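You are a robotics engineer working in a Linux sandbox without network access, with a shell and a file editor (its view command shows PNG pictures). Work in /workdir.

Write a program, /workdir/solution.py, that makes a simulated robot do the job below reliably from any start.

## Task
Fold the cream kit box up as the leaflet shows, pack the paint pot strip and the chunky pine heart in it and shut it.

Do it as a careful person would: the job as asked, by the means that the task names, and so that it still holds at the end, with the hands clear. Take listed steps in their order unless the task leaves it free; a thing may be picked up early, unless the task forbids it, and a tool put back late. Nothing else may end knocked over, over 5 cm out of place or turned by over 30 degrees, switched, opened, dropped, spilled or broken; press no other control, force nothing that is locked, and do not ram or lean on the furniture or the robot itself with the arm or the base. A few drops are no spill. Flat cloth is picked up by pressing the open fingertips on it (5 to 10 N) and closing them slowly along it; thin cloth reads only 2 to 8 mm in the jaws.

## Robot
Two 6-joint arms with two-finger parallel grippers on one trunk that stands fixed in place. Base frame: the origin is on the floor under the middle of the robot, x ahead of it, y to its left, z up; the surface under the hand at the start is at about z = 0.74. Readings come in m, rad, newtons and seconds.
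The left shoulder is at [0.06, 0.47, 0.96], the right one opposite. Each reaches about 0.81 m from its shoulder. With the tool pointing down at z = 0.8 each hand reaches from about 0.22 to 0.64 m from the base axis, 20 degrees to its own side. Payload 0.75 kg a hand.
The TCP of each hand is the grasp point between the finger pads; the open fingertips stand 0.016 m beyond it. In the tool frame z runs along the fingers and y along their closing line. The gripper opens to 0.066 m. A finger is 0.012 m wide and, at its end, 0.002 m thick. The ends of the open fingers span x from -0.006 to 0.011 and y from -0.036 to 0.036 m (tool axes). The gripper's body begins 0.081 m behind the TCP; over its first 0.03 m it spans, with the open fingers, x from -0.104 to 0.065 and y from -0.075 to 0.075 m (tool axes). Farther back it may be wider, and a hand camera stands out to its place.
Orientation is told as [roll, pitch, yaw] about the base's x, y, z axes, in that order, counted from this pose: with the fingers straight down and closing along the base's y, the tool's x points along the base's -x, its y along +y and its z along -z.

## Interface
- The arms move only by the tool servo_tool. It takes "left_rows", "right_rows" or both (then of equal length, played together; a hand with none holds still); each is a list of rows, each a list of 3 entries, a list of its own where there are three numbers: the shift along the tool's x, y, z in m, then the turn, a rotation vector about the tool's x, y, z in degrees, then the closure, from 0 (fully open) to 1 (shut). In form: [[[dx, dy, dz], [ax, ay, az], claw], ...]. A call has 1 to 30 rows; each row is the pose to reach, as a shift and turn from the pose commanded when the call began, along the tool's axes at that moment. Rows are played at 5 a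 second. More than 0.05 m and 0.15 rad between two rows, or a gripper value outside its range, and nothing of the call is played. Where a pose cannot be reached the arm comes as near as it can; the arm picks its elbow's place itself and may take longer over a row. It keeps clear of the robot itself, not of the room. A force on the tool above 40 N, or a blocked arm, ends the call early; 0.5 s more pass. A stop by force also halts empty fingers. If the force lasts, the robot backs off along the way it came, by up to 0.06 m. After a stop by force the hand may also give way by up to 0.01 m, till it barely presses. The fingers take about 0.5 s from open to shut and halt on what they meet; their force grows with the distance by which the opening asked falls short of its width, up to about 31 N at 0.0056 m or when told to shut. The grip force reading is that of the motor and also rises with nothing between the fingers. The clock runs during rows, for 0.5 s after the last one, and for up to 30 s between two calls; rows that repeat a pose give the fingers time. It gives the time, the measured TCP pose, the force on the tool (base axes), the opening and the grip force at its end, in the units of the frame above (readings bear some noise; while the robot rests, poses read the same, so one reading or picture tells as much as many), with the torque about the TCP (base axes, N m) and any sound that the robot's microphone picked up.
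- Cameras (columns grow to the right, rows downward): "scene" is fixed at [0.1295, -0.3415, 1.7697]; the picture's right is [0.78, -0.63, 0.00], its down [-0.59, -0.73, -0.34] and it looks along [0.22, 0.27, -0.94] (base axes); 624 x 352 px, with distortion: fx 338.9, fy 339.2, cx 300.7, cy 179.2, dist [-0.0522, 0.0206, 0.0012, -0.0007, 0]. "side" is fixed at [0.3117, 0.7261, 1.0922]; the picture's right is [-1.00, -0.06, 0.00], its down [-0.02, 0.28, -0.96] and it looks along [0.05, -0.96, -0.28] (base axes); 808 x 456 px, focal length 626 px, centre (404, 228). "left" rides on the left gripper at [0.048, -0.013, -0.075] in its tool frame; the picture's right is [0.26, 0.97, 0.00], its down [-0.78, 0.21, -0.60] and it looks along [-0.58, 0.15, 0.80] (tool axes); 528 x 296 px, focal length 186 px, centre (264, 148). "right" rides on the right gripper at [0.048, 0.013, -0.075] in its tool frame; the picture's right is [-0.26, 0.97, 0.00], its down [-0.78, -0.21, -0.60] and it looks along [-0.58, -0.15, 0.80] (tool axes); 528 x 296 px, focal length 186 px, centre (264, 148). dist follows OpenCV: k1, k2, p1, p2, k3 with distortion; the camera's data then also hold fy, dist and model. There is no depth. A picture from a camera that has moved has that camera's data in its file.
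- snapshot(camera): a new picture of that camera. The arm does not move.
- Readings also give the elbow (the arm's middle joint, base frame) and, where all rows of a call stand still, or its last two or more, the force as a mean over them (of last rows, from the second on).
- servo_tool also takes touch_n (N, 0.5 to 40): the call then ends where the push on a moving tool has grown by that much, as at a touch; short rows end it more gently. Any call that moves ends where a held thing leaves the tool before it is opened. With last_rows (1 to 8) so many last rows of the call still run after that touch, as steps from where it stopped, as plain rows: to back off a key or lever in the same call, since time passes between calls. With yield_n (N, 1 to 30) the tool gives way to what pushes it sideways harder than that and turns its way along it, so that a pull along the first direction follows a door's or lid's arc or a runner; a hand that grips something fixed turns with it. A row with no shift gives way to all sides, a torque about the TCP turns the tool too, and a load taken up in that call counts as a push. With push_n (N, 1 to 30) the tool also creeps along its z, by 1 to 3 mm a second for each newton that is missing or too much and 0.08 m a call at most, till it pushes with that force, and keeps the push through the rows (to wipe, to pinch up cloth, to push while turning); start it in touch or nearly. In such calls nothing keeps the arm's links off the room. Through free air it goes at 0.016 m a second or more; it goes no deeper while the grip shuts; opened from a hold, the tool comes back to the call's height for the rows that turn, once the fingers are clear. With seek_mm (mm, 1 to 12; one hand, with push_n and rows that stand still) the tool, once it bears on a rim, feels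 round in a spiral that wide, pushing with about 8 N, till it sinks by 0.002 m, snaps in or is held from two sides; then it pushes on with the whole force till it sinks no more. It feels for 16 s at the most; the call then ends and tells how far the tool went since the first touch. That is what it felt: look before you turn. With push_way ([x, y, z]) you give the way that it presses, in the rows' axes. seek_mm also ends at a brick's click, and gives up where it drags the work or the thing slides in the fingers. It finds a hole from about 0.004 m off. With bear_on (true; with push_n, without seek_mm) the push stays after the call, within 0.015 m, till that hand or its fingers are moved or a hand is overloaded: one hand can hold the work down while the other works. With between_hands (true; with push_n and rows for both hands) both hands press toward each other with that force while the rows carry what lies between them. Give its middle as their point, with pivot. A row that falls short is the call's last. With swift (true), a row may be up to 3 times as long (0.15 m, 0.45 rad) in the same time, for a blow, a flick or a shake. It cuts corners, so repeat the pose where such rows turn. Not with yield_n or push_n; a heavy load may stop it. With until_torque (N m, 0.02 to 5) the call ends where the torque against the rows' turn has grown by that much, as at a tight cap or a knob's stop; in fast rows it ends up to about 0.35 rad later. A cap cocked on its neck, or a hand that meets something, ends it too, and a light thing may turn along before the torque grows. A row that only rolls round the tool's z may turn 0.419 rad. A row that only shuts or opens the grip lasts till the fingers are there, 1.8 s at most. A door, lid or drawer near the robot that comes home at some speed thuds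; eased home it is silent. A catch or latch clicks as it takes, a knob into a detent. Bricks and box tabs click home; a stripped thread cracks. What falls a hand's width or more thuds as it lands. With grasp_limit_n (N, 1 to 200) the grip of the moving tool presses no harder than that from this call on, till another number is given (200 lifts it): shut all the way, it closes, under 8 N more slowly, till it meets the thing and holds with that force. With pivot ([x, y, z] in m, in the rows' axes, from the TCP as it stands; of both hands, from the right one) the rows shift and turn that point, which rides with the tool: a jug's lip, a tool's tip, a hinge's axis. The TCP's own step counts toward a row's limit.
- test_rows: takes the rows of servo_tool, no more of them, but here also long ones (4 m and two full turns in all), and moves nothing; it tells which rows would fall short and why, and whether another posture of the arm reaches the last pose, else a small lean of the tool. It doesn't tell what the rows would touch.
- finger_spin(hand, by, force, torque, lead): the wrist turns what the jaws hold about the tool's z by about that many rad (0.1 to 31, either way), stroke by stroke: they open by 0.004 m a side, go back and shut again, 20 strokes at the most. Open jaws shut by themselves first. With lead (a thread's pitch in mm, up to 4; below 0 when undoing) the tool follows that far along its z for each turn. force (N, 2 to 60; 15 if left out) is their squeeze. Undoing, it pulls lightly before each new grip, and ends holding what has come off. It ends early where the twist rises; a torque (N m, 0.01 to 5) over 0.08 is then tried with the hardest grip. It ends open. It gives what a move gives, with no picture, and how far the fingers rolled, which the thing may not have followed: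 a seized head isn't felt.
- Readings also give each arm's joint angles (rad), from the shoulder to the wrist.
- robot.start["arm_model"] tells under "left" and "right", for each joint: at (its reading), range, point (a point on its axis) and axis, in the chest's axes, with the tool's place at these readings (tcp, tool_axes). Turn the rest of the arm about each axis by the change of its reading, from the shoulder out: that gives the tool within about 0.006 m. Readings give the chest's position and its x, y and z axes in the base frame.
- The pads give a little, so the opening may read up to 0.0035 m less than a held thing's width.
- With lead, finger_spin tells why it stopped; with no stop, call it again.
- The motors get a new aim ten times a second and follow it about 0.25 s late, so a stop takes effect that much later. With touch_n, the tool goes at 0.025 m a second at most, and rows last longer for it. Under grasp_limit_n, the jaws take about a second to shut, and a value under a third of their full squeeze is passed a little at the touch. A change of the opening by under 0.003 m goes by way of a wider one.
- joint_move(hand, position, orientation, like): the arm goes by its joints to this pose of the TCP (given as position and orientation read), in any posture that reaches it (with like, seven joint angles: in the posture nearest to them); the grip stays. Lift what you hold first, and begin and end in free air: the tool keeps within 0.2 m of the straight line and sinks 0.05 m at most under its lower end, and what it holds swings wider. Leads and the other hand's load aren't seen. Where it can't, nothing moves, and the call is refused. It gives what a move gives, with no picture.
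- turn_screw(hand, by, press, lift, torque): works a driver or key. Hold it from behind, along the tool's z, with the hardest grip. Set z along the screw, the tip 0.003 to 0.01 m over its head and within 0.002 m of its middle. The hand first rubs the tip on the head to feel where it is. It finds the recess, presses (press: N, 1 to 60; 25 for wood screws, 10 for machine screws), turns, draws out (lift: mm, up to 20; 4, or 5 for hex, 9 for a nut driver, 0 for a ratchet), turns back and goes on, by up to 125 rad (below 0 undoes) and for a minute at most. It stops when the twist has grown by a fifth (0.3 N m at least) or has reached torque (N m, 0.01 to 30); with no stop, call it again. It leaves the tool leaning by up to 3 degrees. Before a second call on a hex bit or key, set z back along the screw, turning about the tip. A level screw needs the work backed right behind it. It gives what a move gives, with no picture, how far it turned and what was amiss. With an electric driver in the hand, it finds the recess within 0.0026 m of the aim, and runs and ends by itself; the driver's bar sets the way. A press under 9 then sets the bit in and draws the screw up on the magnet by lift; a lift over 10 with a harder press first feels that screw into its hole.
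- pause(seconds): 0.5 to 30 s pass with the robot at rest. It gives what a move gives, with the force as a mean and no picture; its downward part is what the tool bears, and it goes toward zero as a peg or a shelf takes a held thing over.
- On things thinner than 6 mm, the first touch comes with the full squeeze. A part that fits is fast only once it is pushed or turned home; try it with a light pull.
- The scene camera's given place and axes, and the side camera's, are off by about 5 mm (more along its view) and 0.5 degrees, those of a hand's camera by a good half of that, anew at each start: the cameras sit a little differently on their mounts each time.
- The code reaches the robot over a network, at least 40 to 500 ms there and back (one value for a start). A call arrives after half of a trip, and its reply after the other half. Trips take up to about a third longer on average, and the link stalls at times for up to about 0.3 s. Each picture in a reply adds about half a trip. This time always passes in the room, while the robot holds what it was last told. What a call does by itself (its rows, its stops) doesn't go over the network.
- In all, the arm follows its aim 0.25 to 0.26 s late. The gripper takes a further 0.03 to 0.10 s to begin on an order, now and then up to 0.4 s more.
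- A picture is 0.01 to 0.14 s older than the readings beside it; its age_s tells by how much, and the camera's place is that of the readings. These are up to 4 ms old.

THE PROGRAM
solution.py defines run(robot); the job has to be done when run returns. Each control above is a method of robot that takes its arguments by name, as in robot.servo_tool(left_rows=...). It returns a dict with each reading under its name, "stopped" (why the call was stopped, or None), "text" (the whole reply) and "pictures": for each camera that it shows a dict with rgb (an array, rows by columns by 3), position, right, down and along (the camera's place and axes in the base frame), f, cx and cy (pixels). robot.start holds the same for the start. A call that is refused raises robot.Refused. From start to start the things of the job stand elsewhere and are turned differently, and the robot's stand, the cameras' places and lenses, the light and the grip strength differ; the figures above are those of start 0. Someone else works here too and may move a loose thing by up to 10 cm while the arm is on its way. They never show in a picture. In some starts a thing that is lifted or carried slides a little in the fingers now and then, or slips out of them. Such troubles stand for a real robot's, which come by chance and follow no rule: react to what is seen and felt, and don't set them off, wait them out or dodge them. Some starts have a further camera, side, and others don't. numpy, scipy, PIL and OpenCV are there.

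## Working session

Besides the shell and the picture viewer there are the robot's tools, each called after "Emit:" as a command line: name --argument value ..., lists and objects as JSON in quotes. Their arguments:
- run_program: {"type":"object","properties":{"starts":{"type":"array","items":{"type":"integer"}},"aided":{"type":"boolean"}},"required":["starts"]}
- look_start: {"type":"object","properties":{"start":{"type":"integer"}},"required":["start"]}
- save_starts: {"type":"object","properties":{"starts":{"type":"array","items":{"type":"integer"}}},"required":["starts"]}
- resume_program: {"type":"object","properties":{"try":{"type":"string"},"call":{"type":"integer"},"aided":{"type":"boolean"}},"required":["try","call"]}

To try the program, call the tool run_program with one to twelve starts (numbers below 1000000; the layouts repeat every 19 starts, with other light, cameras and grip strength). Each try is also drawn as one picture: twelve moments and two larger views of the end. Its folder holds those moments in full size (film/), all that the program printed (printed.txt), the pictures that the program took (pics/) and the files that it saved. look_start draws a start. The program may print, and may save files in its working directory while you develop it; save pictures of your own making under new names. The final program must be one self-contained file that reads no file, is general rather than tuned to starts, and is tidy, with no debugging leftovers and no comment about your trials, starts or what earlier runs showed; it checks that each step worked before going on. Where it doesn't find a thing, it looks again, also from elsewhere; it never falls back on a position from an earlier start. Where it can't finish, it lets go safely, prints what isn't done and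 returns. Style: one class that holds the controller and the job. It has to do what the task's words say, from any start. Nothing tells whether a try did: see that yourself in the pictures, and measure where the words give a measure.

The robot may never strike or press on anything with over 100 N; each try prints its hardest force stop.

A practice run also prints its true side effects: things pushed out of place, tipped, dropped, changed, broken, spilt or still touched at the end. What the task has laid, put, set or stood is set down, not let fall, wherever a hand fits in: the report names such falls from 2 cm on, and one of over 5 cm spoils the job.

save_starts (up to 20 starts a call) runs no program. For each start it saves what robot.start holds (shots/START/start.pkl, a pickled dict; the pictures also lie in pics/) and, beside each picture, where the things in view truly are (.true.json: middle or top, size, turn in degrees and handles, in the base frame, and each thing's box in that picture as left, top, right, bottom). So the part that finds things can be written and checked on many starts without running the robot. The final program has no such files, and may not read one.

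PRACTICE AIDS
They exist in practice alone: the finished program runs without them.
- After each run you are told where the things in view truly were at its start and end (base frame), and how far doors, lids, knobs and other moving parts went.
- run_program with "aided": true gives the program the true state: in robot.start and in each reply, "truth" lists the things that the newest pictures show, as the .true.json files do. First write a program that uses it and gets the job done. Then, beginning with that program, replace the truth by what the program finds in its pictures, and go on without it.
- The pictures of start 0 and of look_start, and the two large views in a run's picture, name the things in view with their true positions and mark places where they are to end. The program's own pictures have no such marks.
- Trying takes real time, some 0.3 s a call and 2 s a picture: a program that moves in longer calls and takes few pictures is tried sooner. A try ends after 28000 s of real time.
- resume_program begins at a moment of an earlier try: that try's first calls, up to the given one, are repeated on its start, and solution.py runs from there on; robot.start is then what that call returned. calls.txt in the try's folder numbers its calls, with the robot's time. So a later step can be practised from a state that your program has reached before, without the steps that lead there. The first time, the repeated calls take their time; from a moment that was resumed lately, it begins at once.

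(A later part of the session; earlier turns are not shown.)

```bash
cd /workdir; cat see.py
```

```text
import cv2
from core import *

X, Y, Z = np.eye(3)
TABLE = 0.74
CARD = 0.002
# The blank in mm (x to the box's right, y toward its lid): parent panel, a point of the crease, the way
# from the crease into the panel, and the outline from one end of the crease to the other.
MIDDLE = {
    "floor": (None, (0, 0), (0, 1), [(76.2, -80.6), (76.2, 80.6)]),
    "front": ("floor", (0, -80.6), (0, -1), [(76, -80.6), (76, -133)]),
    "ridge": ("front", (0, -133), (0, -1), [(76, -133), (73, -138.9)]),
    "inner": ("ridge", (0, -138.9), (0, -1), [(73.2, -138.9), (70.7, -191), (61, -191), (61, -193), (25, -193), (25, -191)]),
    "back": ("floor", (0, 80.6), (0, 1), [(76, 80.6), (76, 133.1)]),
    "lid": ("back", (0, 133.1), (0, 1), [(76, 133.1), (72, 138), (72, 279), (72, 286.2)]),
    "flap": ("lid", (0, 286.2), (0, 1), [(67.5, 286.2), (56.5, 330)])}
PAIRED = {
    "side": ("floor", (76.2, 0), (1, 0), [(76.2, -77.4), (129, -77.4), (129, 77.4), (76.2, 77.4)]),
    "front ear": ("side", (103, -77.7), (0, -1), [(78, -77.7), (78, -136.1), (117.8, -136.1), (127.5, -116.6), (127.5, -77.7)]),
    "back ear": ("side", (103, 77.7), (0, 1), [(78, 77.7), (78, 136.1), (117.8, 136.1), (127.5, 116.6), (127.5, 77.7)]),
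    "wing": ("lid", (72, 210), (1, 0), [(72, 138), (84, 141), (100, 156), (110.6, 173), (117.3, 189), (117.3, 262.3), (72, 279.4)])}
# One open finger's outline in the tool frame: up the ridge, across the end and down the pad's edge.
FINGER = np.array([[12.27, 42.02, -4], [8.38, 32.78, 16], [-1.63, 32.64, 16], [-8.19, 34.28, -4]]) / 1000
# How far each reading may be off: six joints, the arm's stand, and the shift and turn of the camera on its mount.
DOUBT = np.r_[np.radians([1, 1, 1, 2, 3, 5]), [0.004] * 3, [0.003] * 3, [0.005] * 3]


def panels():
    """Every panel of the blank, in metres, with points along its cut edges and their outward normals."""
    found = {}
    for name, (parent, at, way, half) in MIDDLE.items():
        found[name] = parent, at, way, half + [(-x, y) for x, y in half[::-1]], 1
    for name, (parent, at, way, outline) in PAIRED.items():
        for hand, sign in (("right", 1), ("left", -1)):
            found[f"{hand} {name}"] = (parent if parent in MIDDLE else f"{hand} {parent}"), at, way, outline, sign
    for name, (parent, at, way, outline, sign) in found.items():
        outline = np.array(outline) * [sign, 1] / 1000
        spin = np.sign(cv2.contourArea(np.float32(outline * 1000), True))
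        points, normals = [], []
        for a, b in zip(outline, np.roll(outline, -1, 0)):
            length = np.linalg.norm(b - a)
            for t in np.arange(0.003, length - 0.0025, 0.004):
                points.append([*(a + (b - a) * t / length), 0])
                normals.append([spin * (b - a)[1] / length, -spin * (b - a)[0] / length, 0])
        found[name] = dict(parent=parent, at=np.array([sign * at[0], at[1], 0]) / 1000, way=np.array([sign * way[0], way[1], 0.0]),
                           outline=outline, points=np.array(points), normals=np.array(normals))
    return found


PANELS = panels()


def inside(outline, points):
    a, b = outline[None], np.roll(outline, -1, 0)[None]
    x, y = points[:, :1], points[:, 1:2]
    crossing = a[..., 0] + (y - a[..., 1]) * (b[..., 0] - a[..., 0]) / (b[..., 1] - a[..., 1] + 1e-12)
    return (((a[..., 1] > y) != (b[..., 1] > y)) & (x < crossing)).sum(1) % 2 == 1


def frames(box):
    """Turn and shift that take each panel from the flat drawing to the base frame."""
    placed = {"floor": (about(Z, box["yaw"]), np.array([box["x"], box["y"], TABLE + CARD / 2]))}
    for name, panel in PANELS.items():
        if panel["parent"]:
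            R, t = placed[panel["parent"]]
            fold = about(np.cross(panel["way"], Z), box.get(name, 0))
            placed[name] = R @ fold, t + R @ (panel["at"] - fold @ panel["at"])
    return placed


class View:
    """A picture together with the place of its camera."""

    def __init__(self, picture):
        self.lens = picture
        self.rgb = picture["rgb"]
        self.log = np.log(self.rgb.astype(np.float32) + 8)
        self.at = np.array(picture["position"])
        self.axes = Rotation.from_matrix(np.array([picture["right"], picture["down"], picture["along"]]).T).as_matrix()

    def project(self, points, nudge=np.zeros(6)):
        seen = (points - self.at - nudge[:3]) @ turn(nudge[3:]) @ self.axes
        depth = np.where(seen[..., 2] > 0.01, seen[..., 2], 1e-4)
        x, y = np.clip(seen[..., 0] / depth, -2.5, 2.5), np.clip(seen[..., 1] / depth, -2.5, 2.5)
        k1, k2, p1, p2, k3 = self.lens.get("dist", np.zeros(5))
        r = x * x + y * y
        swell = 1 + r * (k1 + r * (k2 + r * k3))
        x, y = x * swell + 2 * p1 * x * y + p2 * (r + 2 * x * x), y * swell + p1 * (r + 2 * y * y) + 2 * p2 * x * y
        return np.stack([self.lens["cx"] + self.lens["f"] * x, self.lens["cy"] + self.lens.get("fy", self.lens["f"]) * y], -1) - 0.5

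    def sample(self, pixels):
        """Logarithm of the colour at these pixels; black beyond the picture."""
        pixels = np.float32(pixels)
        return cv2.remap(self.log, pixels[..., 0], pixels[..., 1], cv2.INTER_LINEAR, borderValue=(2, 2, 2))

    def nudge(self, by):
        self.at, self.axes = self.at + by[:3], turn(by[3:]) @ self.axes


class See:
    def match_blank(self, view, near=None):
        """Lays the flat drawing over the table as the view shows it; gives the best place and its score."""
        cell = 0.004
        xs, ys = np.arange(-0.1, 1.0, cell), np.arange(-0.9, 0.7, cell)
        colour = view.sample(view.project(np.stack(np.broadcast_arrays(xs, ys[:, None], TABLE), -1)))
        pale, lit = colour[..., 2] - colour[..., 0], colour.mean(-1) > np.log(80)
        work = np.outer(abs(ys + 0.1) < 0.5, abs(xs - 0.4) < 0.2)
        if (lit & work).sum() < 500:
            return None, 0
        wood = np.percentile(pale[lit & work], 20)
        card = np.float32(np.where(lit, np.clip((pale - wood - 0.17) / 0.1, -1, 1), 0))
        best = None, 0
        for yaw in np.arange(0, 360, 3.0) if near is None else near["yaw"] + np.arange(-10, 11, 2.0):
            shape = np.zeros((185, 185), np.uint8)
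            for panel in PANELS.values():
                cv2.fillPoly(shape, [np.int32(16 * (92 + panel["outline"] @ about(Z, yaw)[:2, :2].T / cell))], 1, shift=4)
            shape = cv2.morphologyEx(shape, cv2.MORPH_CLOSE, np.ones((3, 3)))
            rim = np.float32(shape) - cv2.blur(np.float32(shape), (9, 9))
            score = cv2.filter2D(card, -1, rim / abs(rim).sum(), borderType=cv2.BORDER_CONSTANT)
            score *= work if near is None else np.hypot(xs - near["x"], ys[:, None] - near["y"]) < 0.07
            row, column = np.unravel_index(score.argmax(), score.shape)
            if score.max() > best[1]:
                best = dict(x=xs[column], y=ys[row], yaw=yaw), score.max()
        return best

    def rim_points(self, view, box):
        """Points on the box's edges that the view can see: panel, place on it, outward normal, and whether card lies behind."""
        placed = frames(box)
        names = np.concatenate([[name] * len(panel["points"]) for name, panel in PANELS.items()])
        normals = np.vstack([panel["normals"] for panel in PANELS.values()])
        points = np.vstack([panel["points"] + Z * CARD / 2 * np.sign((view.at - placed[name][1]) @ placed[name][0][:, 2])
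                            for name, panel in PANELS.items()])
        on, off = self.placed(placed, names, points - 0.001 * normals), self.placed(placed, names, points + 0.004 * normals)
        hidden, backed = np.zeros((2, len(points)), bool)
        for name, (R, t) in placed.items():
            eye = (view.at - t) @ R
            for where, found, limit in ((on, hidden, 0.975), (off, backed, 50)):
                ray = (where - view.at) @ R
                part = -eye[2] / (ray[:, 2] + 1e-12)
                found |= (names != name) & (part > 0) & (part < limit) & inside(PANELS[name]["outline"], eye + part[:, None] * ray)
        return names[~hidden], points[~hidden], normals[~hidden], backed[~hidden]

    def placed(self, placed, names, points):
        out = np.empty_like(points)
        for name, (R, t) in placed.items():
            out[names == name] = points[names == name] @ R.T + t
        return out

    def find_edges(self, view, box, reach):
        """Looks across each edge, up to reach pixels from where it is expected, for the step from card to wood."""
        names, points, normals, backed = self.rim_points(view, box)
        placed = frames(box)
        at, ahead, out = [view.project(self.placed(placed, names, points + 0.001 * way)) for way in (0, np.cross(Z, normals), normals)]
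        along = (ahead - at) / (np.linalg.norm(ahead - at, axis=1, keepdims=True) + 1e-9)
        across = along[:, ::-1] * [-1, 1]
        across *= np.sign(((out - at) * across).sum(1, keepdims=True))
        steps = np.arange(-reach - 3, reach + 3.01, 0.5)
        line = np.mean([view.sample(at[:, None] + steps[:, None] * across[:, None] + k * along[:, None]) for k in (-1.2, 0, 1.2)], 0)
        sums = np.cumsum(np.pad(line, ((0, 0), (1, 0), (0, 0))), 1)
        drop = (2 * sums[:, 4:-4] - sums[:, :-8] - sums[:, 8:]) / 4
        steps = steps[3:-4] + 0.25
        dark = cv2.blur(np.float32(line.mean(-1) < np.log(70)), (15, 1))[:, 3:-4] > 0.25
        strength = np.where(dark, 0, drop[..., 2] - drop[..., 0])
        best = np.clip(strength.argmax(1), 1, len(steps) - 2)
        a, b, c = [strength[np.arange(len(at)), best + k] for k in (-1, 0, 1)]
        offset = steps[best] + 0.25 * np.clip((a - c) / np.minimum(a - 2 * b + c, -1e-6), -2, 2)
        good = (b > 0.07) & ~backed & (abs(offset) < reach)
        self.expected = (~backed & ~dark[:, len(steps) // 2]).sum()
        return names[good], points[good], (at + offset[:, None] * across)[good], across[good]

    def place_camera(self, view, box, reaches=(12, 8, 5, 3, 2)):
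        """Moves the view's camera till the box's edges fit; gives the weight of the fit, or None if it is poor."""
        for reach in reaches:
            names, points, pixels, across = self.find_edges(view, box, reach)
            if len(points) < 30:
                return None
            points = self.placed(frames(box), names, points)
            for _ in range(4):
                misses = [((view.project(points, by) - pixels) * across).sum(1) for by in np.vstack([np.zeros(6), 1e-5 * np.eye(6)])]
                miss, slopes = misses[0], (np.array(misses[1:]) - misses[0]).T / 1e-5
                weighted = slopes / (1 + (miss / max(0.4, reach / 5)) ** 2)[:, None]
                view.nudge(-np.linalg.solve(weighted.T @ slopes + reach * np.diag([3e3] * 3 + [1e2] * 3), weighted.T @ miss))
        self.fit = len(points), self.expected, np.median(abs(miss))
        return weighted.T @ slopes if (abs(miss) < 1).sum() > 0.6 * self.expected else None

    def camera(self, hand, q, error):
        p, R = self.chain(hand, q + error[:6])[:2]
        at, axes = self.mount[hand]
        return p + error[6:9] + R @ (at + error[9:12]), R @ turn(error[12:]) @ axes

    def look(self, hand, picture=None):
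        view = View(picture or self.call("snapshot", camera=hand)["pictures"][hand])
        p, R = self.reading(hand)
        self.mount.setdefault(hand, (R.T @ (view.at - p), R.T @ view.axes))
        view.q = self.joints(hand)
        view.at, view.axes = self.camera(hand, view.q, self.error[hand])
        return view

    def find_fingers(self, hand, view):
        """Tells how the camera sits on its mount from where the open fingers show: shift and turn, and their weight."""
        view = View(view.lens)
        view.at, view.axes = self.mount[hand]
        grey, by = view.rgb.astype(np.float32).mean(2), np.zeros(6)
        ends = np.array([finger[k:k + 2] for finger in (FINGER, FINGER[::-1] * [1, -1, 1]) for k in range(3)])
        points = (ends[:, :1] + np.linspace(0.15, 0.85, 10)[:, None] * (ends[:, 1:] - ends[:, :1])).reshape(-1, 3)
        prior = np.diag(1 / DOUBT[9:] ** 2)
        for reach in (16, 10, 6, 3, 2, 2):
            along = np.repeat(view.project(ends[:, 1], by) - view.project(ends[:, 0], by), 10, 0)
            across = along[:, ::-1] * [-1, 1] / np.linalg.norm(along, axis=1, keepdims=True)
            at, steps = view.project(points, by), np.arange(-reach - 2, reach + 2.01, 0.25)
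            across *= np.sign(across[15] @ (at[15] - at[5] / 2 - at[25] / 2))
            line = np.float32(at[:, None] + steps[:, None] * across[:, None])
            line = cv2.remap(grey, line[..., 0], line[..., 1], cv2.INTER_LINEAR)
            rise = np.maximum(line[:, 4:] - line[:, :-4], 0) * (line[:, :-4] < 90)
            rise *= abs(np.arange(rise.shape[1]) - rise.argmax(1)[:, None]) <= 6
            pixels = at + across * (rise @ steps[2:-2] / (rise.sum(1) + 1e-9))[:, None]
            for _ in range(3):
                misses = [((view.project(points, by + d) - pixels) * across).sum(1) for d in np.vstack([np.zeros(6), 1e-5 * np.eye(6)])]
                miss, slopes = misses[0], (np.array(misses[1:]) - misses[0]).T / 1e-5
                weighted = slopes * ((rise.max(1) > 15) / (0.4 + (miss / max(0.8, reach / 3)) ** 2))[:, None]
                by = by - np.linalg.solve(weighted.T @ slopes + prior, weighted.T @ miss + prior @ by)
        self.fit = np.median(abs(miss))
        return by, weighted.T @ slopes + prior

    def sight(self, hand, view):
        """Finds the flat blank in a hand's view, and keeps where that puts the camera as seen from the blank."""
        seen, score = self.match_blank(view, self.box)
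        if score < 0.08:
            return False
        R = about(Z, self.box["yaw"] - seen["yaw"])
        view.at, view.axes = R @ (view.at - [seen["x"], seen["y"], 0]) + [self.box["x"], self.box["y"], 0], R @ view.axes
        weight = self.place_camera(view, self.box)
        if weight is None:
            return False
        R, t = frames(self.box)["floor"]
        spread = np.linalg.inv(weight + np.eye(6)) + np.diag([0.0003] * 3 + [0.001] * 3) ** 2
        self.sights.append((hand, view.q, R.T @ (view.at - t), R.T @ view.axes, np.linalg.cholesky(np.linalg.inv(spread)).T))
        return True

    def calibrate(self):
        """Fits the errors of both arms, and the blank's place, to all sights of the blank and of the fingers."""
        def misses(guess):
            error = dict(zip(HANDS, guess[:30].reshape(2, 15) * DOUBT))
            R, t = about(Z, guess[32]), np.r_[guess[30:32] / 100, TABLE + CARD / 2]
            out = [guess[:30]]
            for hand, q, at, axes, weight in self.sights:
                p, facing = self.camera(hand, q, error[hand])
                out.append(weight @ np.r_[p - t - R @ at, rotvec(facing @ (R @ axes).T)])
            for hand, (by, weight) in self.fingers.items():
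                out.append(np.linalg.cholesky(weight).T @ (error[hand][9:] - by))
            return np.concatenate(out)

        guess = np.r_[self.error["left"] / DOUBT, self.error["right"] / DOUBT, 100 * self.box["x"], 100 * self.box["y"], self.box["yaw"]]
        for limit in (1e3, 1e3, 6, 3, 3):
            miss = misses(guess)
            slopes = np.array([misses(guess + by) - miss for by in 1e-4 * np.eye(len(guess))]).T / 1e-4
            weighted = slopes / (1 + (miss / limit) ** 2)[:, None]
            guess -= np.linalg.solve(weighted.T @ slopes, weighted.T @ miss)
        self.error = dict(zip(HANDS, guess[:30].reshape(2, 15) * DOUBT))
        self.box.update(x=guess[30] / 100, y=guess[31] / 100, yaw=guess[32])
        self.fit = miss, np.sqrt(np.diag(np.linalg.inv(weighted.T @ slopes)))

    def locate(self, views, doubts, reaches=(10, 6, 3, 2)):
        """Fits the named measures of the box, each doubted by so much, to the views; tells whether the edges fit."""
        keys, before = list(doubts), dict(self.box)
        scale = np.r_[list(doubts.values()), ([0.0005] * 3 + [0.002] * 3) * len(views)]
        guess = np.zeros(len(scale))
        state = lambda guess: {**before, **{key: before.get(key, 0) + by for key, by in zip(keys, guess * scale)}}
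        for reach in reaches:
            edges, expected = [], 0
            for view in views:
                edges.append(self.find_edges(view, state(guess), reach))
                expected += self.expected

            def misses(guess):
                placed, nudges = frames(state(guess)), (guess * scale)[len(keys):].reshape(-1, 6)
                return np.concatenate([((view.project(self.placed(placed, names, points), by) - pixels) * across).sum(1)
                                       for view, by, (names, points, pixels, across) in zip(views, nudges, edges)])

            if sum(len(found[0]) for found in edges) < 20:
                return False
            for _ in range(3):
                miss = misses(guess)
                slopes = np.array([misses(guess + by) - miss for by in 1e-3 * np.eye(len(guess))]).T / 1e-3
                weighted = slopes / (1 + (miss / max(0.5, reach / 4)) ** 2)[:, None]
                firmness = weighted.T @ slopes + np.eye(len(guess))
                guess -= np.linalg.solve(firmness, weighted.T @ miss + guess)
        self.doubt = dict(zip(keys, np.sqrt(np.diag(np.linalg.inv(firmness))) * scale))
        self.fit = int((abs(miss) < 1).sum()), int(expected), round(float(np.median(abs(miss))), 2)
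        if (abs(miss) < 1).sum() < 0.5 * expected:
            return False
        self.box = state(guess)
        return True
```

```bash
cd /workdir; cat job.py
```

```text
from dev import *
SIDE = {"left": 1, "right": -1}
sind = lambda a: np.sin(np.radians(a))
cosd = lambda a: np.cos(np.radians(a))


def facing(hand, spin=0, lean=0, pitch=0):
    """Tool axes: spun so that the camera is toward the other hand at 90, the wrist leaning to the own side and back."""
    return about(Y, -pitch) @ about(X, -SIDE[hand] * lean) @ about(Z, SIDE[hand] * spin) @ DOWN


class Job(Dev, See, Core):
    def __init__(self, robot):
        super().__init__(robot)
        self.mount, self.sights, self.fingers = {}, [], {}

    def both(self, ways, **options):
        return self.play({hand: self.route(hand, legs, 0.04, 0.12) for hand, legs in ways.items()}, **options)

    def aside(self, hand):
        return np.array([0.3, 0.36 * SIDE[hand], 0.96]), facing(hand, 20), 0, np.zeros(6)

    def begin(self):
        for hand in HANDS:
            self.fingers[hand] = self.find_fingers(hand, self.look(hand, self.robot.start["pictures"][hand]))
            self.error[hand][9:] = self.fingers[hand][0]
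            self.jump(hand, self.joints(hand))
        self.both({hand: [self.aside(hand)] for hand in HANDS})
        self.box, score = self.match_blank(View(self.call("snapshot", camera="scene")["pictures"]["scene"]))

    def study(self, hand, y, poses):
        for spin, lean, pitch, x, out, z in poses:
            self.both({hand: [(np.array([x, y + SIDE[hand] * out, TABLE + z]), facing(hand, spin, lean, pitch), 0)]})
            ok = self.sight(hand, self.look(hand))
            self.note("sight", hand, ok, self.fit)
        self.calibrate()
        self.note("cal", self.believed(), self.angles(), "rms", self.fit[0][30:].std().round(2), np.round(self.error[hand] * np.r_[[57.3] * 6, [1000] * 6, [57.3] * 3], 1))

    def spot(self, x, y, z=0, panel="floor"):
        """The base frame place of a point of the box, given in mm on a panel of the drawing and above its inner face."""
        R, t = frames(self.box)[panel]
        return t + R @ np.array([x, y, z + 1]) / 1000

    def upright(self, hand, spin=0, lean=0, pitch=0):
        return about(Z, self.box["yaw"] - 180) @ facing(hand, spin, lean, pitch)

    def touch(self, hand, force=4):
        """From just above a surface, presses on it with this force and no more."""
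        p, R = self.tip(hand, self.aim[hand])
        self.move(hand, (p, R, None, np.r_[-4 * Z, 0, 0, 0]))
        p[2] = self.tip(hand)[0][2]
        self.move(hand, (p, R, None, np.r_[-force * Z, 0, 0, 0]))

    def hold_down(self, hand, at, R, claw=0.0, force=20):
        """Sets both fingertips on the card and presses."""
        at = at + Z * 0.005 * abs(R[2, 0])
        self.go(**{hand: (at + 0.03 * Z, R, claw)})
        self.move(hand, (at,), step=0.008)
        self.touch(hand, force)
        self.stat("hold", hand)

    def let_up(self, hand, by=0.04):
        p = self.tip(hand, self.aim[hand])[0]
        self.move(hand, (p + 0.002 * Z, None, None, np.zeros(6)), (p + 0.012 * Z,), (p + by * Z,))

    def drag(self, hand, x, y, yaw):
        p, R = self.tip(hand)
        spin = about(Z, yaw - self.box["yaw"])
        goal = np.array([x, y, 0]) + spin @ (p - [self.box["x"], self.box["y"], 0])
        aim = np.r_[goal[:2], self.tip(hand, self.aim[hand])[0][2]]
        for _ in range(4):
            self.move(hand, (aim, spin @ R), step=0.012, swing=0.05)
            miss = (goal - self.tip(hand)[0]) * [1, 1, 0]
            if np.linalg.norm(miss) < 0.003:
                break
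            aim = aim + miss * min(1, 0.015 / np.linalg.norm(miss))
        self.stat("dragged", hand)
        self.move(hand, (np.r_[self.tip(hand)[0][:2], aim[2]],))
        self.box.update(x=x, y=y, yaw=yaw); self.told=None

    def check(self, hands, doubts={}, reaches=(14, 8, 4, 2)):
        views = [self.look(hand) for hand in hands]
        self.cheat()
        ok = self.locate(views, {"x": 0.01, "y": 0.01, "yaw": 3, **doubts}, reaches) or True
        self.note("check", ok, self.fit, self.believed(), "|", self.angles())
        return ok

    def crease(self, name, along, R):
        """Gives the pose of a hand by where one fingertip is, in mm out from the panel's crease and above the card."""
        panel = PANELS[name]
        B, t = frames(self.box)["floor"]
        out = B @ panel["way"]
        origin = t + B @ (panel["at"] + along / 1000 * np.abs(np.cross(Z, panel["way"]))) + Z * (CARD / 2 + 0.005 * abs(R[2, 0]))

        def pose(finger, u, z, gap=66, tilt=0, force=0, pull=0):
            arm = (cosd(tilt) * out + sind(tilt) * Z) * finger * gap / 2000
            push = -force * Z - pull * out
            return origin + (u * out + z * Z) / 1000 - arm, about(np.cross(out, Z), tilt) @ R, 1 - gap / 66, np.r_[push, np.cross(arm, push)]
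        self.st = lambda tag, hand: self.tips(tag, hand, origin, out)
        return pose

    def tips(self, tag, hand, origin, out):
        p, R = self.tip(hand)
        y = R[:, 1] * np.sign(R[:, 1] @ out)
        M = np.array([out, Z])
        g = self.now[hand + "_opening"]
        self.note(tag, "in", mm(M @ (p - y * g / 2 - origin)), "out", mm(M @ (p + y * g / 2 - origin)), f"tilt {np.degrees(np.arcsin(y[2])):.1f}",
                  "F", np.round(M @ self.now[hand + "_wrist_force"]), mm(g), self.now[hand + "_grip_force"], self.angles())

    def posture(self, hand, p, R):
        """The arm's joints for a pose, with the wrist in its usual posture."""
        shoulder = self.arm[hand]["point"][0]
        waist = SIDE[hand] * -np.arctan2(p[1] - shoulder[1], p[0] - shoulder[0])
        found = [self.solve(hand, p, R, np.array([waist, 0.4, 1.7, 0, 0.9, roll])) for roll in (-2, 0, 2)]
        return min(found, key=lambda f: 1000 * f[1] + abs(f[0][3]))

    def strain(self, hand, ways):
        """How hard the arm finds these poses, one after the other."""
        q, miss = self.posture(hand, *ways[0][:2])
        cost = 1000 * miss + 0.1 * abs(q[5])
        for way in ways[1:]:
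            last, (q, miss) = q, self.solve(hand, *way[:2], q)
            cost += 1000 * miss + 0.1 * abs(q - last).max() + 10 * max(abs(q[5]) - 2.9, 0)
        return cost

    def travel(self, hand, way, height=0.09):
        """The rows that take a hand up, across by its joints and down to a pose."""
        p, R = self.tip(hand, self.aim[hand])
        rows = self.route(hand, [(np.r_[p[:2], max(p[2], TABLE + height)], R, None, np.zeros(6))], 0.04)
        over = np.r_[way[0][:2], max(way[0][2], TABLE + height)]
        start, end = rows[-1][0], self.posture(hand, over, way[1])[0]
        n = int(max(np.linalg.norm(over - p) / 0.04, abs(end - start).max() / 0.13, 2)) + 1
        for t in np.arange(1, n + 1) / n:
            q = start + (end - start) * t
            at, facing = self.tip(hand, q)
            if at[2] < TABLE + height:
                q = self.solve(hand, np.r_[at[:2], TABLE + height], facing, q)[0]
            rows.append((q, self.claw[hand] + (way[2] - self.claw[hand]) * t, np.zeros(6)))
        n = int((over[2] - way[0][2]) / 0.025) + 1
        for t in np.arange(1, n + 1) / n:
            rows.append((self.solve(hand, over + (way[0] - over) * t, way[1], rows[-1][0])[0], way[2], np.zeros(6)))
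        return rows

    def go(self, **ways):
        return self.play({hand: self.travel(hand, way) for hand, way in ways.items()})

    def shift(self, hand, x, y, yaw=180):
        for _ in range(3):
            if np.hypot(x - self.box["x"], y - self.box["y"]) < 0.006 and abs(yaw - self.box["yaw"]) < 2:
                break
            self.hold_down(hand, self.spot(0, -30 * SIDE[hand]), self.upright(hand, 0), force=8)
            self.drag(hand, x, y, yaw)
            self.let_up(hand, 0.08)
            self.check([hand])
            self.note("shifted", self.believed(), self.fit)

    def felt(self, hand, name, finger):
        """Where a fingertip is, in mm out from the panel's crease and above the card, and the opening."""
        panel = PANELS[name]
        B, t = frames(self.box)["floor"]
        out = B @ panel["way"]
        p, R = self.tip(hand)
        gap = self.now[hand + "_opening"]
        at = p + finger * R[:, 1] * np.sign(R[:, 1] @ out) * gap / 2 - t - B @ panel["at"]
        return 1000 * at @ out, 1000 * at[2] - 1, 1000 * gap

    def straddle(self, hand, name, along, d, gap, tilt, top, force, first=None):
        """Sets one fingertip on the card, d mm inside a crease, with the other one beyond the panel's edge."""
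        first = first or d - 3
        spin = 90 if PANELS[name]["way"][0] else 0
        spin = min((spin, spin - 180, spin + 180), key=lambda spin: self.strain(
            hand, [self.crease(name, along, self.upright(hand, spin))(-1, -d, 0, 60, t) for t in np.linspace(tilt, top, 4)]))
        self.go(**{hand: self.crease(name, along, self.upright(hand, spin))(-1, -first, 70, gap, tilt)})
        assert self.check([hand])
        pose = self.crease(name, along, self.upright(hand, spin))
        self.play({hand: self.route(hand, [pose(-1, -first, 25, gap, tilt), pose(-1, -d + 3, 10, gap, tilt)], 0.02)
                   + [self.route(hand, [pose(-1, -d, z, gap, tilt, f)])[-1] for z, f in ((5, 0), (1, 0), (0, force / 2), (0, force))]})
        self.st(f"{name} {self.box.get(name, 0):.0f} d={d:.0f} {spin} down", hand)
        return pose

    def let_go(self, hand, name, pose, top):
        u, z, gap = self.felt(hand, name, -1)
        self.claw[hand] = 1 - gap / 66
        self.move(hand, pose(-1, u, z + 3, gap, top), pose(-1, u, z + 12, min(gap + 10, 66), top - 5), pace=0.2, slips=True)
        self.move(hand, pose(-1, u + 6, 70, 66, 0), grasp_limit_n=200, slips=True)
        assert self.check([hand])
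        self.note("left", self.angles())

    def swing(self, hand, name, along, L, angle, tilt):
        """One pad gets under the raised edge and carries the panel round its crease."""
        def path(pose, a):
            def at(a, out=0, up=0):
                lean = min(a, 90 - tilt)
                u, z = L * cosd(lean) - 13 * sind(tilt), max(L * sind(lean) - 13 * cosd(tilt), 4)
                return pose(1, u * cosd(a - lean) - z * sind(a - lean) + out, u * sind(a - lean) + z * cosd(a - lean) + up, 66, -tilt)
            rest = 0.6 * (angle - 12)
            return ([at(a, 12, 45), at(a, 12)], [at(b) for b in np.linspace(a, angle, 14)],
                    [at(b) for b in np.linspace(angle, rest - 6, 7)[1:]] + [at(rest - 6, 10, 10), at(rest - 6, 10, 45)])
        spin = 90 if PANELS[name]["way"][0] else 0
        spin = min((spin, spin - 180, spin + 180), key=lambda spin: self.strain(
            hand, path(self.crease(name, along, self.upright(hand, spin)), self.angle(name))[1][::4]))
        down, over, back = path(self.crease(name, along, self.upright(hand, spin)), self.angle(name))
        self.go(**{hand: down[0]})
        self.move(hand, down[1], *over, step=0.015)
        self.shot(hand)
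        self.st(f"swung {angle:.0f} {spin}", hand)
        self.move(hand, *back, step=0.015)
        assert self.check([hand])
        self.note("left", self.angles())

    def angle(self, name):
        return self.box.get(name, 0) + (self.box.get("ridge", 0) if name == "inner" else 0)

    def pinch(self, hand, name, along, L, top=38, N=17, pull=3):
        a = self.angle(name)
        flat = a < 2.5
        d = min(5, 61 - L) if flat else 61 - L * cosd(a)
        t0 = -2.0 if flat else -1.0 if a < 8 else 0
        pose = self.straddle(hand, name, along, d, min(66, L + d + 6), t0, top, N)
        u, z, gap = self.felt(hand, name, -1)
        width = L * cosd(a) - u
        if flat:
            for tight in (width - 2.5, width - 5.7):
                self.move(hand, (*pose(-1, u, z, width, t0)[:2], 1 - tight / 66, pose(-1, u, z, width, t0, N, pull)[3]), pace=0.07)
                if self.now[hand + "_grip_force"] > 4:
                    break
        else:
            way = pose(-1, u, z, width, t0, N, pull)
            self.play({hand: [(self.solve(hand, *way[:2])[0], 1, way[3])] * 4}, grasp_limit_n=5)
        self.st("shut", hand)
        u, z, gap = self.felt(hand, name, -1)
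        ways = []
        for t in np.arange(t0 + 1, top, 1.5 if flat else 2.5):
            rise = L * sind(a)
            shrink = 0 if flat else (np.sqrt(L * L - (rise - u * sind(t)) ** 2) - u * cosd(t)) - (L * cosd(a) - u)
            ways.append(pose(-1, u, z + 2 * sind(t), gap + shrink, t, N, pull))
        self.move(hand, *[(p, R, None, load) for p, R, _, load in ways])
        self.shot(hand)
        self.st("up", hand)
        self.let_go(hand, name, pose, top)

    def sweep(self, hand, name, along, L, angle, top=24, N=13, pull=3):
        a = self.angle(name)
        d = min(62 - L * cosd(a), 0.95 * L)
        pose = self.straddle(hand, name, along, d, 66, 2, top, N)
        u, z, gap = self.felt(hand, name, -1)
        z += 2 * sind(top)
        angle = min(angle, 87 + top + np.degrees(np.arcsin(min(-u * cosd(top) / L, 1))))
        end = (-u * sind(angle) + z * cosd(angle)) / sind(angle - top) - 1
        self.move(hand, *[pose(-1, u, z, min(0.65 * L - u * cosd(t), 62), t, N, pull) for t in np.linspace(2, top, 3)],
                  pose(-1, u, z, end, top, N, pull), pace=0.08)
        self.shot(hand)
        self.st(f"swept {angle:.0f} {end:.0f}", hand)
        self.let_go(hand, name, pose, top)

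    def bend(self, hand, name, along, L, rest):
        for _ in range(8):
            a = self.angle(name)
            if a > rest - 4:
                return
            if a < 40:
                self.pinch(hand, name, along, L)
            else:
                self.sweep(hand, name, along, L, 18 + rest / 0.6)

    def hold_floor(self, hand):
        self.hold_down(hand, self.spot(0, -118 * SIDE[hand]), self.upright(hand, 90, 15), claw=0.6, force=10)

    def fold_ear(self, hand, name, rest):
        """Takes the ear by its top edge and turns it about its crease."""
        panel, side = PANELS[name], PANELS[name]["parent"]

        def pose(angle, flip, up=0, gap=0):
            B, t = frames({**self.box, name: angle})[name]
            top = B @ PANELS[side]["way"]
            at = t + B @ (PANELS[side]["at"] + PANELS[side]["way"] * (0.041 + up / 1000) + panel["way"] * 0.113)
            return at + 0.003 * np.cross(flip * B[:, 2], -top), np.array([np.cross(flip * B[:, 2], -top), flip * B[:, 2], -top]).T, 1 - gap / 66

        first, end = self.box.get(name, 0), 14 + rest / 0.6
        turns = np.linspace(first, end, 12)
        flip = min((1, -1), key=lambda flip: self.strain(hand, [pose(a, flip) for a in turns]) + max(-pose(a, flip)[1][0, 0] for a in turns))
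        self.go(**{hand: pose(first, flip, 45, 40)})
        assert self.check([hand])
        self.move(hand, pose(first, flip, 0, 40), step=0.02)
        self.move(hand, pose(first, flip), pace=0.15)
        self.stat("grip", hand)
        self.move(hand, *[pose(a, flip) for a in turns[1:]], swing=0.13)
        self.shot(hand)
        self.stat("ear", hand)
        self.move(hand, *[pose(a, flip) for a in np.linspace(end, rest, 6)[1:]], swing=0.13)
        self.move(hand, pose(rest, flip, 0, 30), pose(rest, flip, 60, 66), pace=0.15)
        assert self.check([hand])
        self.note("left", self.angles())
        assert self.box[name] > rest - 15

    def raise_front(self):
        """Lifts the front wall by the inner wall, which stands up from its end."""
        pose = self.crease("front", 0, self.upright("left"))
        self.go(left=pose(0, 60, 35, 40))
        self.move("left", pose(0, 58.3, 35, 0), pace=0.15)
        self.st("gripped", "left")
        ways = []
        for a in np.linspace(0, 66, 9)[1:]:
            tilt = 0.25 * a
            ways.append(pose(0, 58.3 * cosd(a) - 36 * sind(tilt), 58.3 * sind(a) + 36 * cosd(tilt) - 1, 0, tilt))
        self.move("left", *ways)
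        self.shot("left")
        self.st("raised", "left")
        self.move("left", pose(0, 30, 88, 50, 10), pose(0, 35, 105, 66), pace=0.15)
        self.shot("left")
        self.st("raised", "left")

    def roll_front(self):
        """One pad scoops the front wall upright; then the other finger folds the inner wall down against it."""
        pose = self.crease("front", 0, self.upright("left"))
        self.move("left", pose(-1, 50, 110, 66, -45), pose(1, 46 + 45, 10 + 45, 66, -45), pose(1, 46, 10, 66, -45), step=0.02)
        self.move("left", *[pose(1, 48 * cosd(a), 48 * sind(a), 66, -45) for a in np.linspace(20, 90, 8)])
        self.shot("left")
        self.st("upright", "left")
        ways = []
        for low, u, z in ((46, 31, 74), (36, 34, 59), (28, 34, 47), (26, 28, 35), (26, 17, 28), (26, 7, 25)):
            ways.append(pose(1, 1, low, np.hypot(u + 1, z - low), -np.degrees(np.arctan2(z - low, u + 1))))
        for way in ways:
            self.move("left", way, pace=0.1, step=0.008)
            self.shot("left")
            self.st("clamp", "left")
        self.move("left", pose(1, 12, 26, 34), pose(1, 12, 90, 34))
        self.shot("left", "scene")
        self.st("free", "left")

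    def by_edge(self, name, x, y, angles, gap=0, flip=1, up=0, slant=0):
        """The pose in which the fingers come along the lid from its far end and take a panel at this point."""
        B, t = frames({**self.box, **angles})[name]
        R = about(B[:, 2], -slant) @ np.array([flip * B[:, 0], flip * B[:, 2], -B[:, 1]]).T
        return t + B @ np.array([x, y, 0]) / 1000 - R[:, 2] * up / 1000, R, 1 - gap / 66

    def by_flap(self, back, lid, flap, gap=0, up=0):
        return self.by_edge("flap", 0, 316, dict(back=back, lid=lid, flap=flap), gap, 1, up)

    def lead_lid(self, *stops):
        path = [a for first, last in zip(stops, stops[1:]) for a in np.linspace(first, last, int(abs(np.subtract(last, first)).max() / 10) + 2)[1:]]
        return self.move("right", *[self.by_flap(*a) for a in path], slips=True)

    def raise_lid(self):
        p, R, claw = self.by_flap(0, 3, 32, 52)
        out = frames(self.box)["floor"][0][:, 1]
        self.go(right=(p + 0.018 * out + 0.02 * Z, R, claw))
        self.move("right", (p + 0.018 * out,), (p,), step=0.008)
        self.shot("right"); self.stat("under", "right")
        self.move("right", self.by_flap(0, 3, 32), pace=0.15)
        self.shot("right"); self.stat("grip", "right")
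        self.lead_lid((0, 3, 32), (0, 60, 10), (0, 105, -15), (45, 60, -15), (85, 36, -26), (28, 38, 0))
        self.move("right", self.by_flap(28, 38, 0, 66), self.by_flap(28, 38, 0, 66, 50), pace=0.15, slips=True)
        self.check(["right"]); self.shot("left", "scene"); self.stat("free", "right")

    def fold_wing(self, name, rest):
        sign, was = PANELS[name]["way"][0], np.array([self.box["back"], self.box["lid"]])
        first, end = self.box.get(name, 0), 18 + rest / 0.6

        def pose(angle, flip, up=0, gap=0):
            back, lid = was + ([34, 42] - was) * min((angle - first) / 75, 1)
            return self.by_edge(name, 107 * sign, 254, {name: angle, "back": back, "lid": lid}, gap, flip, up, 20 * sign)
        turns = np.linspace(first, end, 12)
        flip = min((1, -1), key=lambda flip: self.strain("right", [pose(first, flip, 100), pose(first, flip, 45)] + [pose(a, flip) for a in turns]))
        self.note("flip", flip, [round(self.strain("right", [pose(a, f) for a in turns]), 2) for f in (1, -1)])
        self.play({"right": self.travel("right", pose(first, flip, 45, 50), 0.24)})
        self.check(["right"])
        self.move("right", pose(first, flip, 0, 50), step=0.02)
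        self.move("right", pose(first, flip), pace=0.15)
        self.shot("right"); self.stat("grip", "right")
        assert self.move("right", *[pose(a, flip) for a in turns[1:]], swing=0.13)
        self.shot("right", "scene"); self.stat("wing", "right")
        self.move("right", *[pose(a, flip) for a in np.linspace(end, rest, 6)[1:]], swing=0.13)
        self.move("right", pose(rest, flip, 0, 30), pose(rest, flip, 60, 40), pace=0.15)
        self.check(["right"]); self.stat("free", "right")

    def fold_flap(self, rest):
        now = [self.box.get(name, 0) for name in ("back", "lid", "flap")]
        self.play({"right": self.travel("right", self.by_flap(*now, 50, 40), 0.28)})
        self.check(["right"])
        self.move("right", self.by_flap(*now, 50), step=0.02)
        self.move("right", self.by_flap(*now), pace=0.15)
        self.shot("right"); self.stat("grip", "right")
        self.lead_lid(now, (10, 25, 50), (0, 15, 13 + rest / 0.6))
        self.shot("right"); self.stat("flap", "right")
        self.lead_lid((0, 15, 13 + rest / 0.6), (18, 45, rest - 20))
        self.move("right", self.by_flap(18, 45, rest - 20, 40), self.by_flap(18, 45, rest - 20, 40, 40), pace=0.15, slips=True)
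        self.check(["right"]); self.shot("scene"); self.stat("free", "right")

    def close_lid(self):
        def astride(y, z, gap=0, lean=50):
            return self.spot(0, y + gap / 2 * cosd(lean), z - gap / 2 * sind(lean)), self.upright("right", 0, lean), 1 - gap / 66
        poke = lambda y, z, lean: (self.spot(0, y, z), self.upright("left", 0, lean), 1)

        def step(hand, *ways):
            assert self.move(hand, *ways, step=0.012, pace=0.12, slips=True)
            self.shot(hand); self.stat("tuck", hand)
            assert np.linalg.norm(self.tip(hand)[0] - ways[-1][0]) < 0.012
        self.play({"left": self.travel("left", poke(-100, 35, 45), 0.11), "right": self.travel("right", astride(300, 70), 0.26)})
        self.move("left", poke(-82, 35, 45))
        step("right", astride(230, 85), astride(180, 105), astride(135, 95), astride(135, 70))
        step("right", astride(140, 52), astride(125, 52))
        step("right", astride(110, 65, 10), astride(95, 73, 30))
        step("right", astride(76, 77, 50))
        step("right", astride(60, 78, 58))
        step("right", astride(48, 76, 66))
        step("right", astride(36, 74, 66, 41))
        self.keep("astride")
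        step("left", poke(-100, 35, 45), poke(-125, 50, 35), poke(-120, 81, 28))
        step("left", poke(-98, 81, 30), poke(-85, 70, 35))
        step("left", poke(-72, 64, 40), poke(-63, 62, 45))
        self.shot("right")
        step("right", astride(28, 62, 66, 30))
        step("left", poke(-100, 72, 45))
        step("right", astride(24, 52, 66, 20))
        step("left", poke(-90, 90, 35), poke(-58, 75, 30), poke(-58, 52, 30))
        step("right", astride(34, 65, 66, 20), astride(60, 140, 66, 20))
        step("left", poke(-58, 70, 30), poke(-80, 140, 30))
        self.robot.pause(seconds=5)
        self.shot("left", "right", "scene"); self.stat("off", "right")


POSES = [(0, 0, -20, 0.30, 0, 0.16), (60, 20, 0, 0.34, 0.02, 0.12), (95, 0, 20, 0.40, 0.10, 0.10), (105, 25, 0, 0.36, 0.03, 0.11),
         (-60, 10, 0, 0.31, 0.12, 0.12), (-90, 30, -10, 0.33, 0.0, 0.09), (0, 30, 10, 0.33, 0.0, 0.09)]
```

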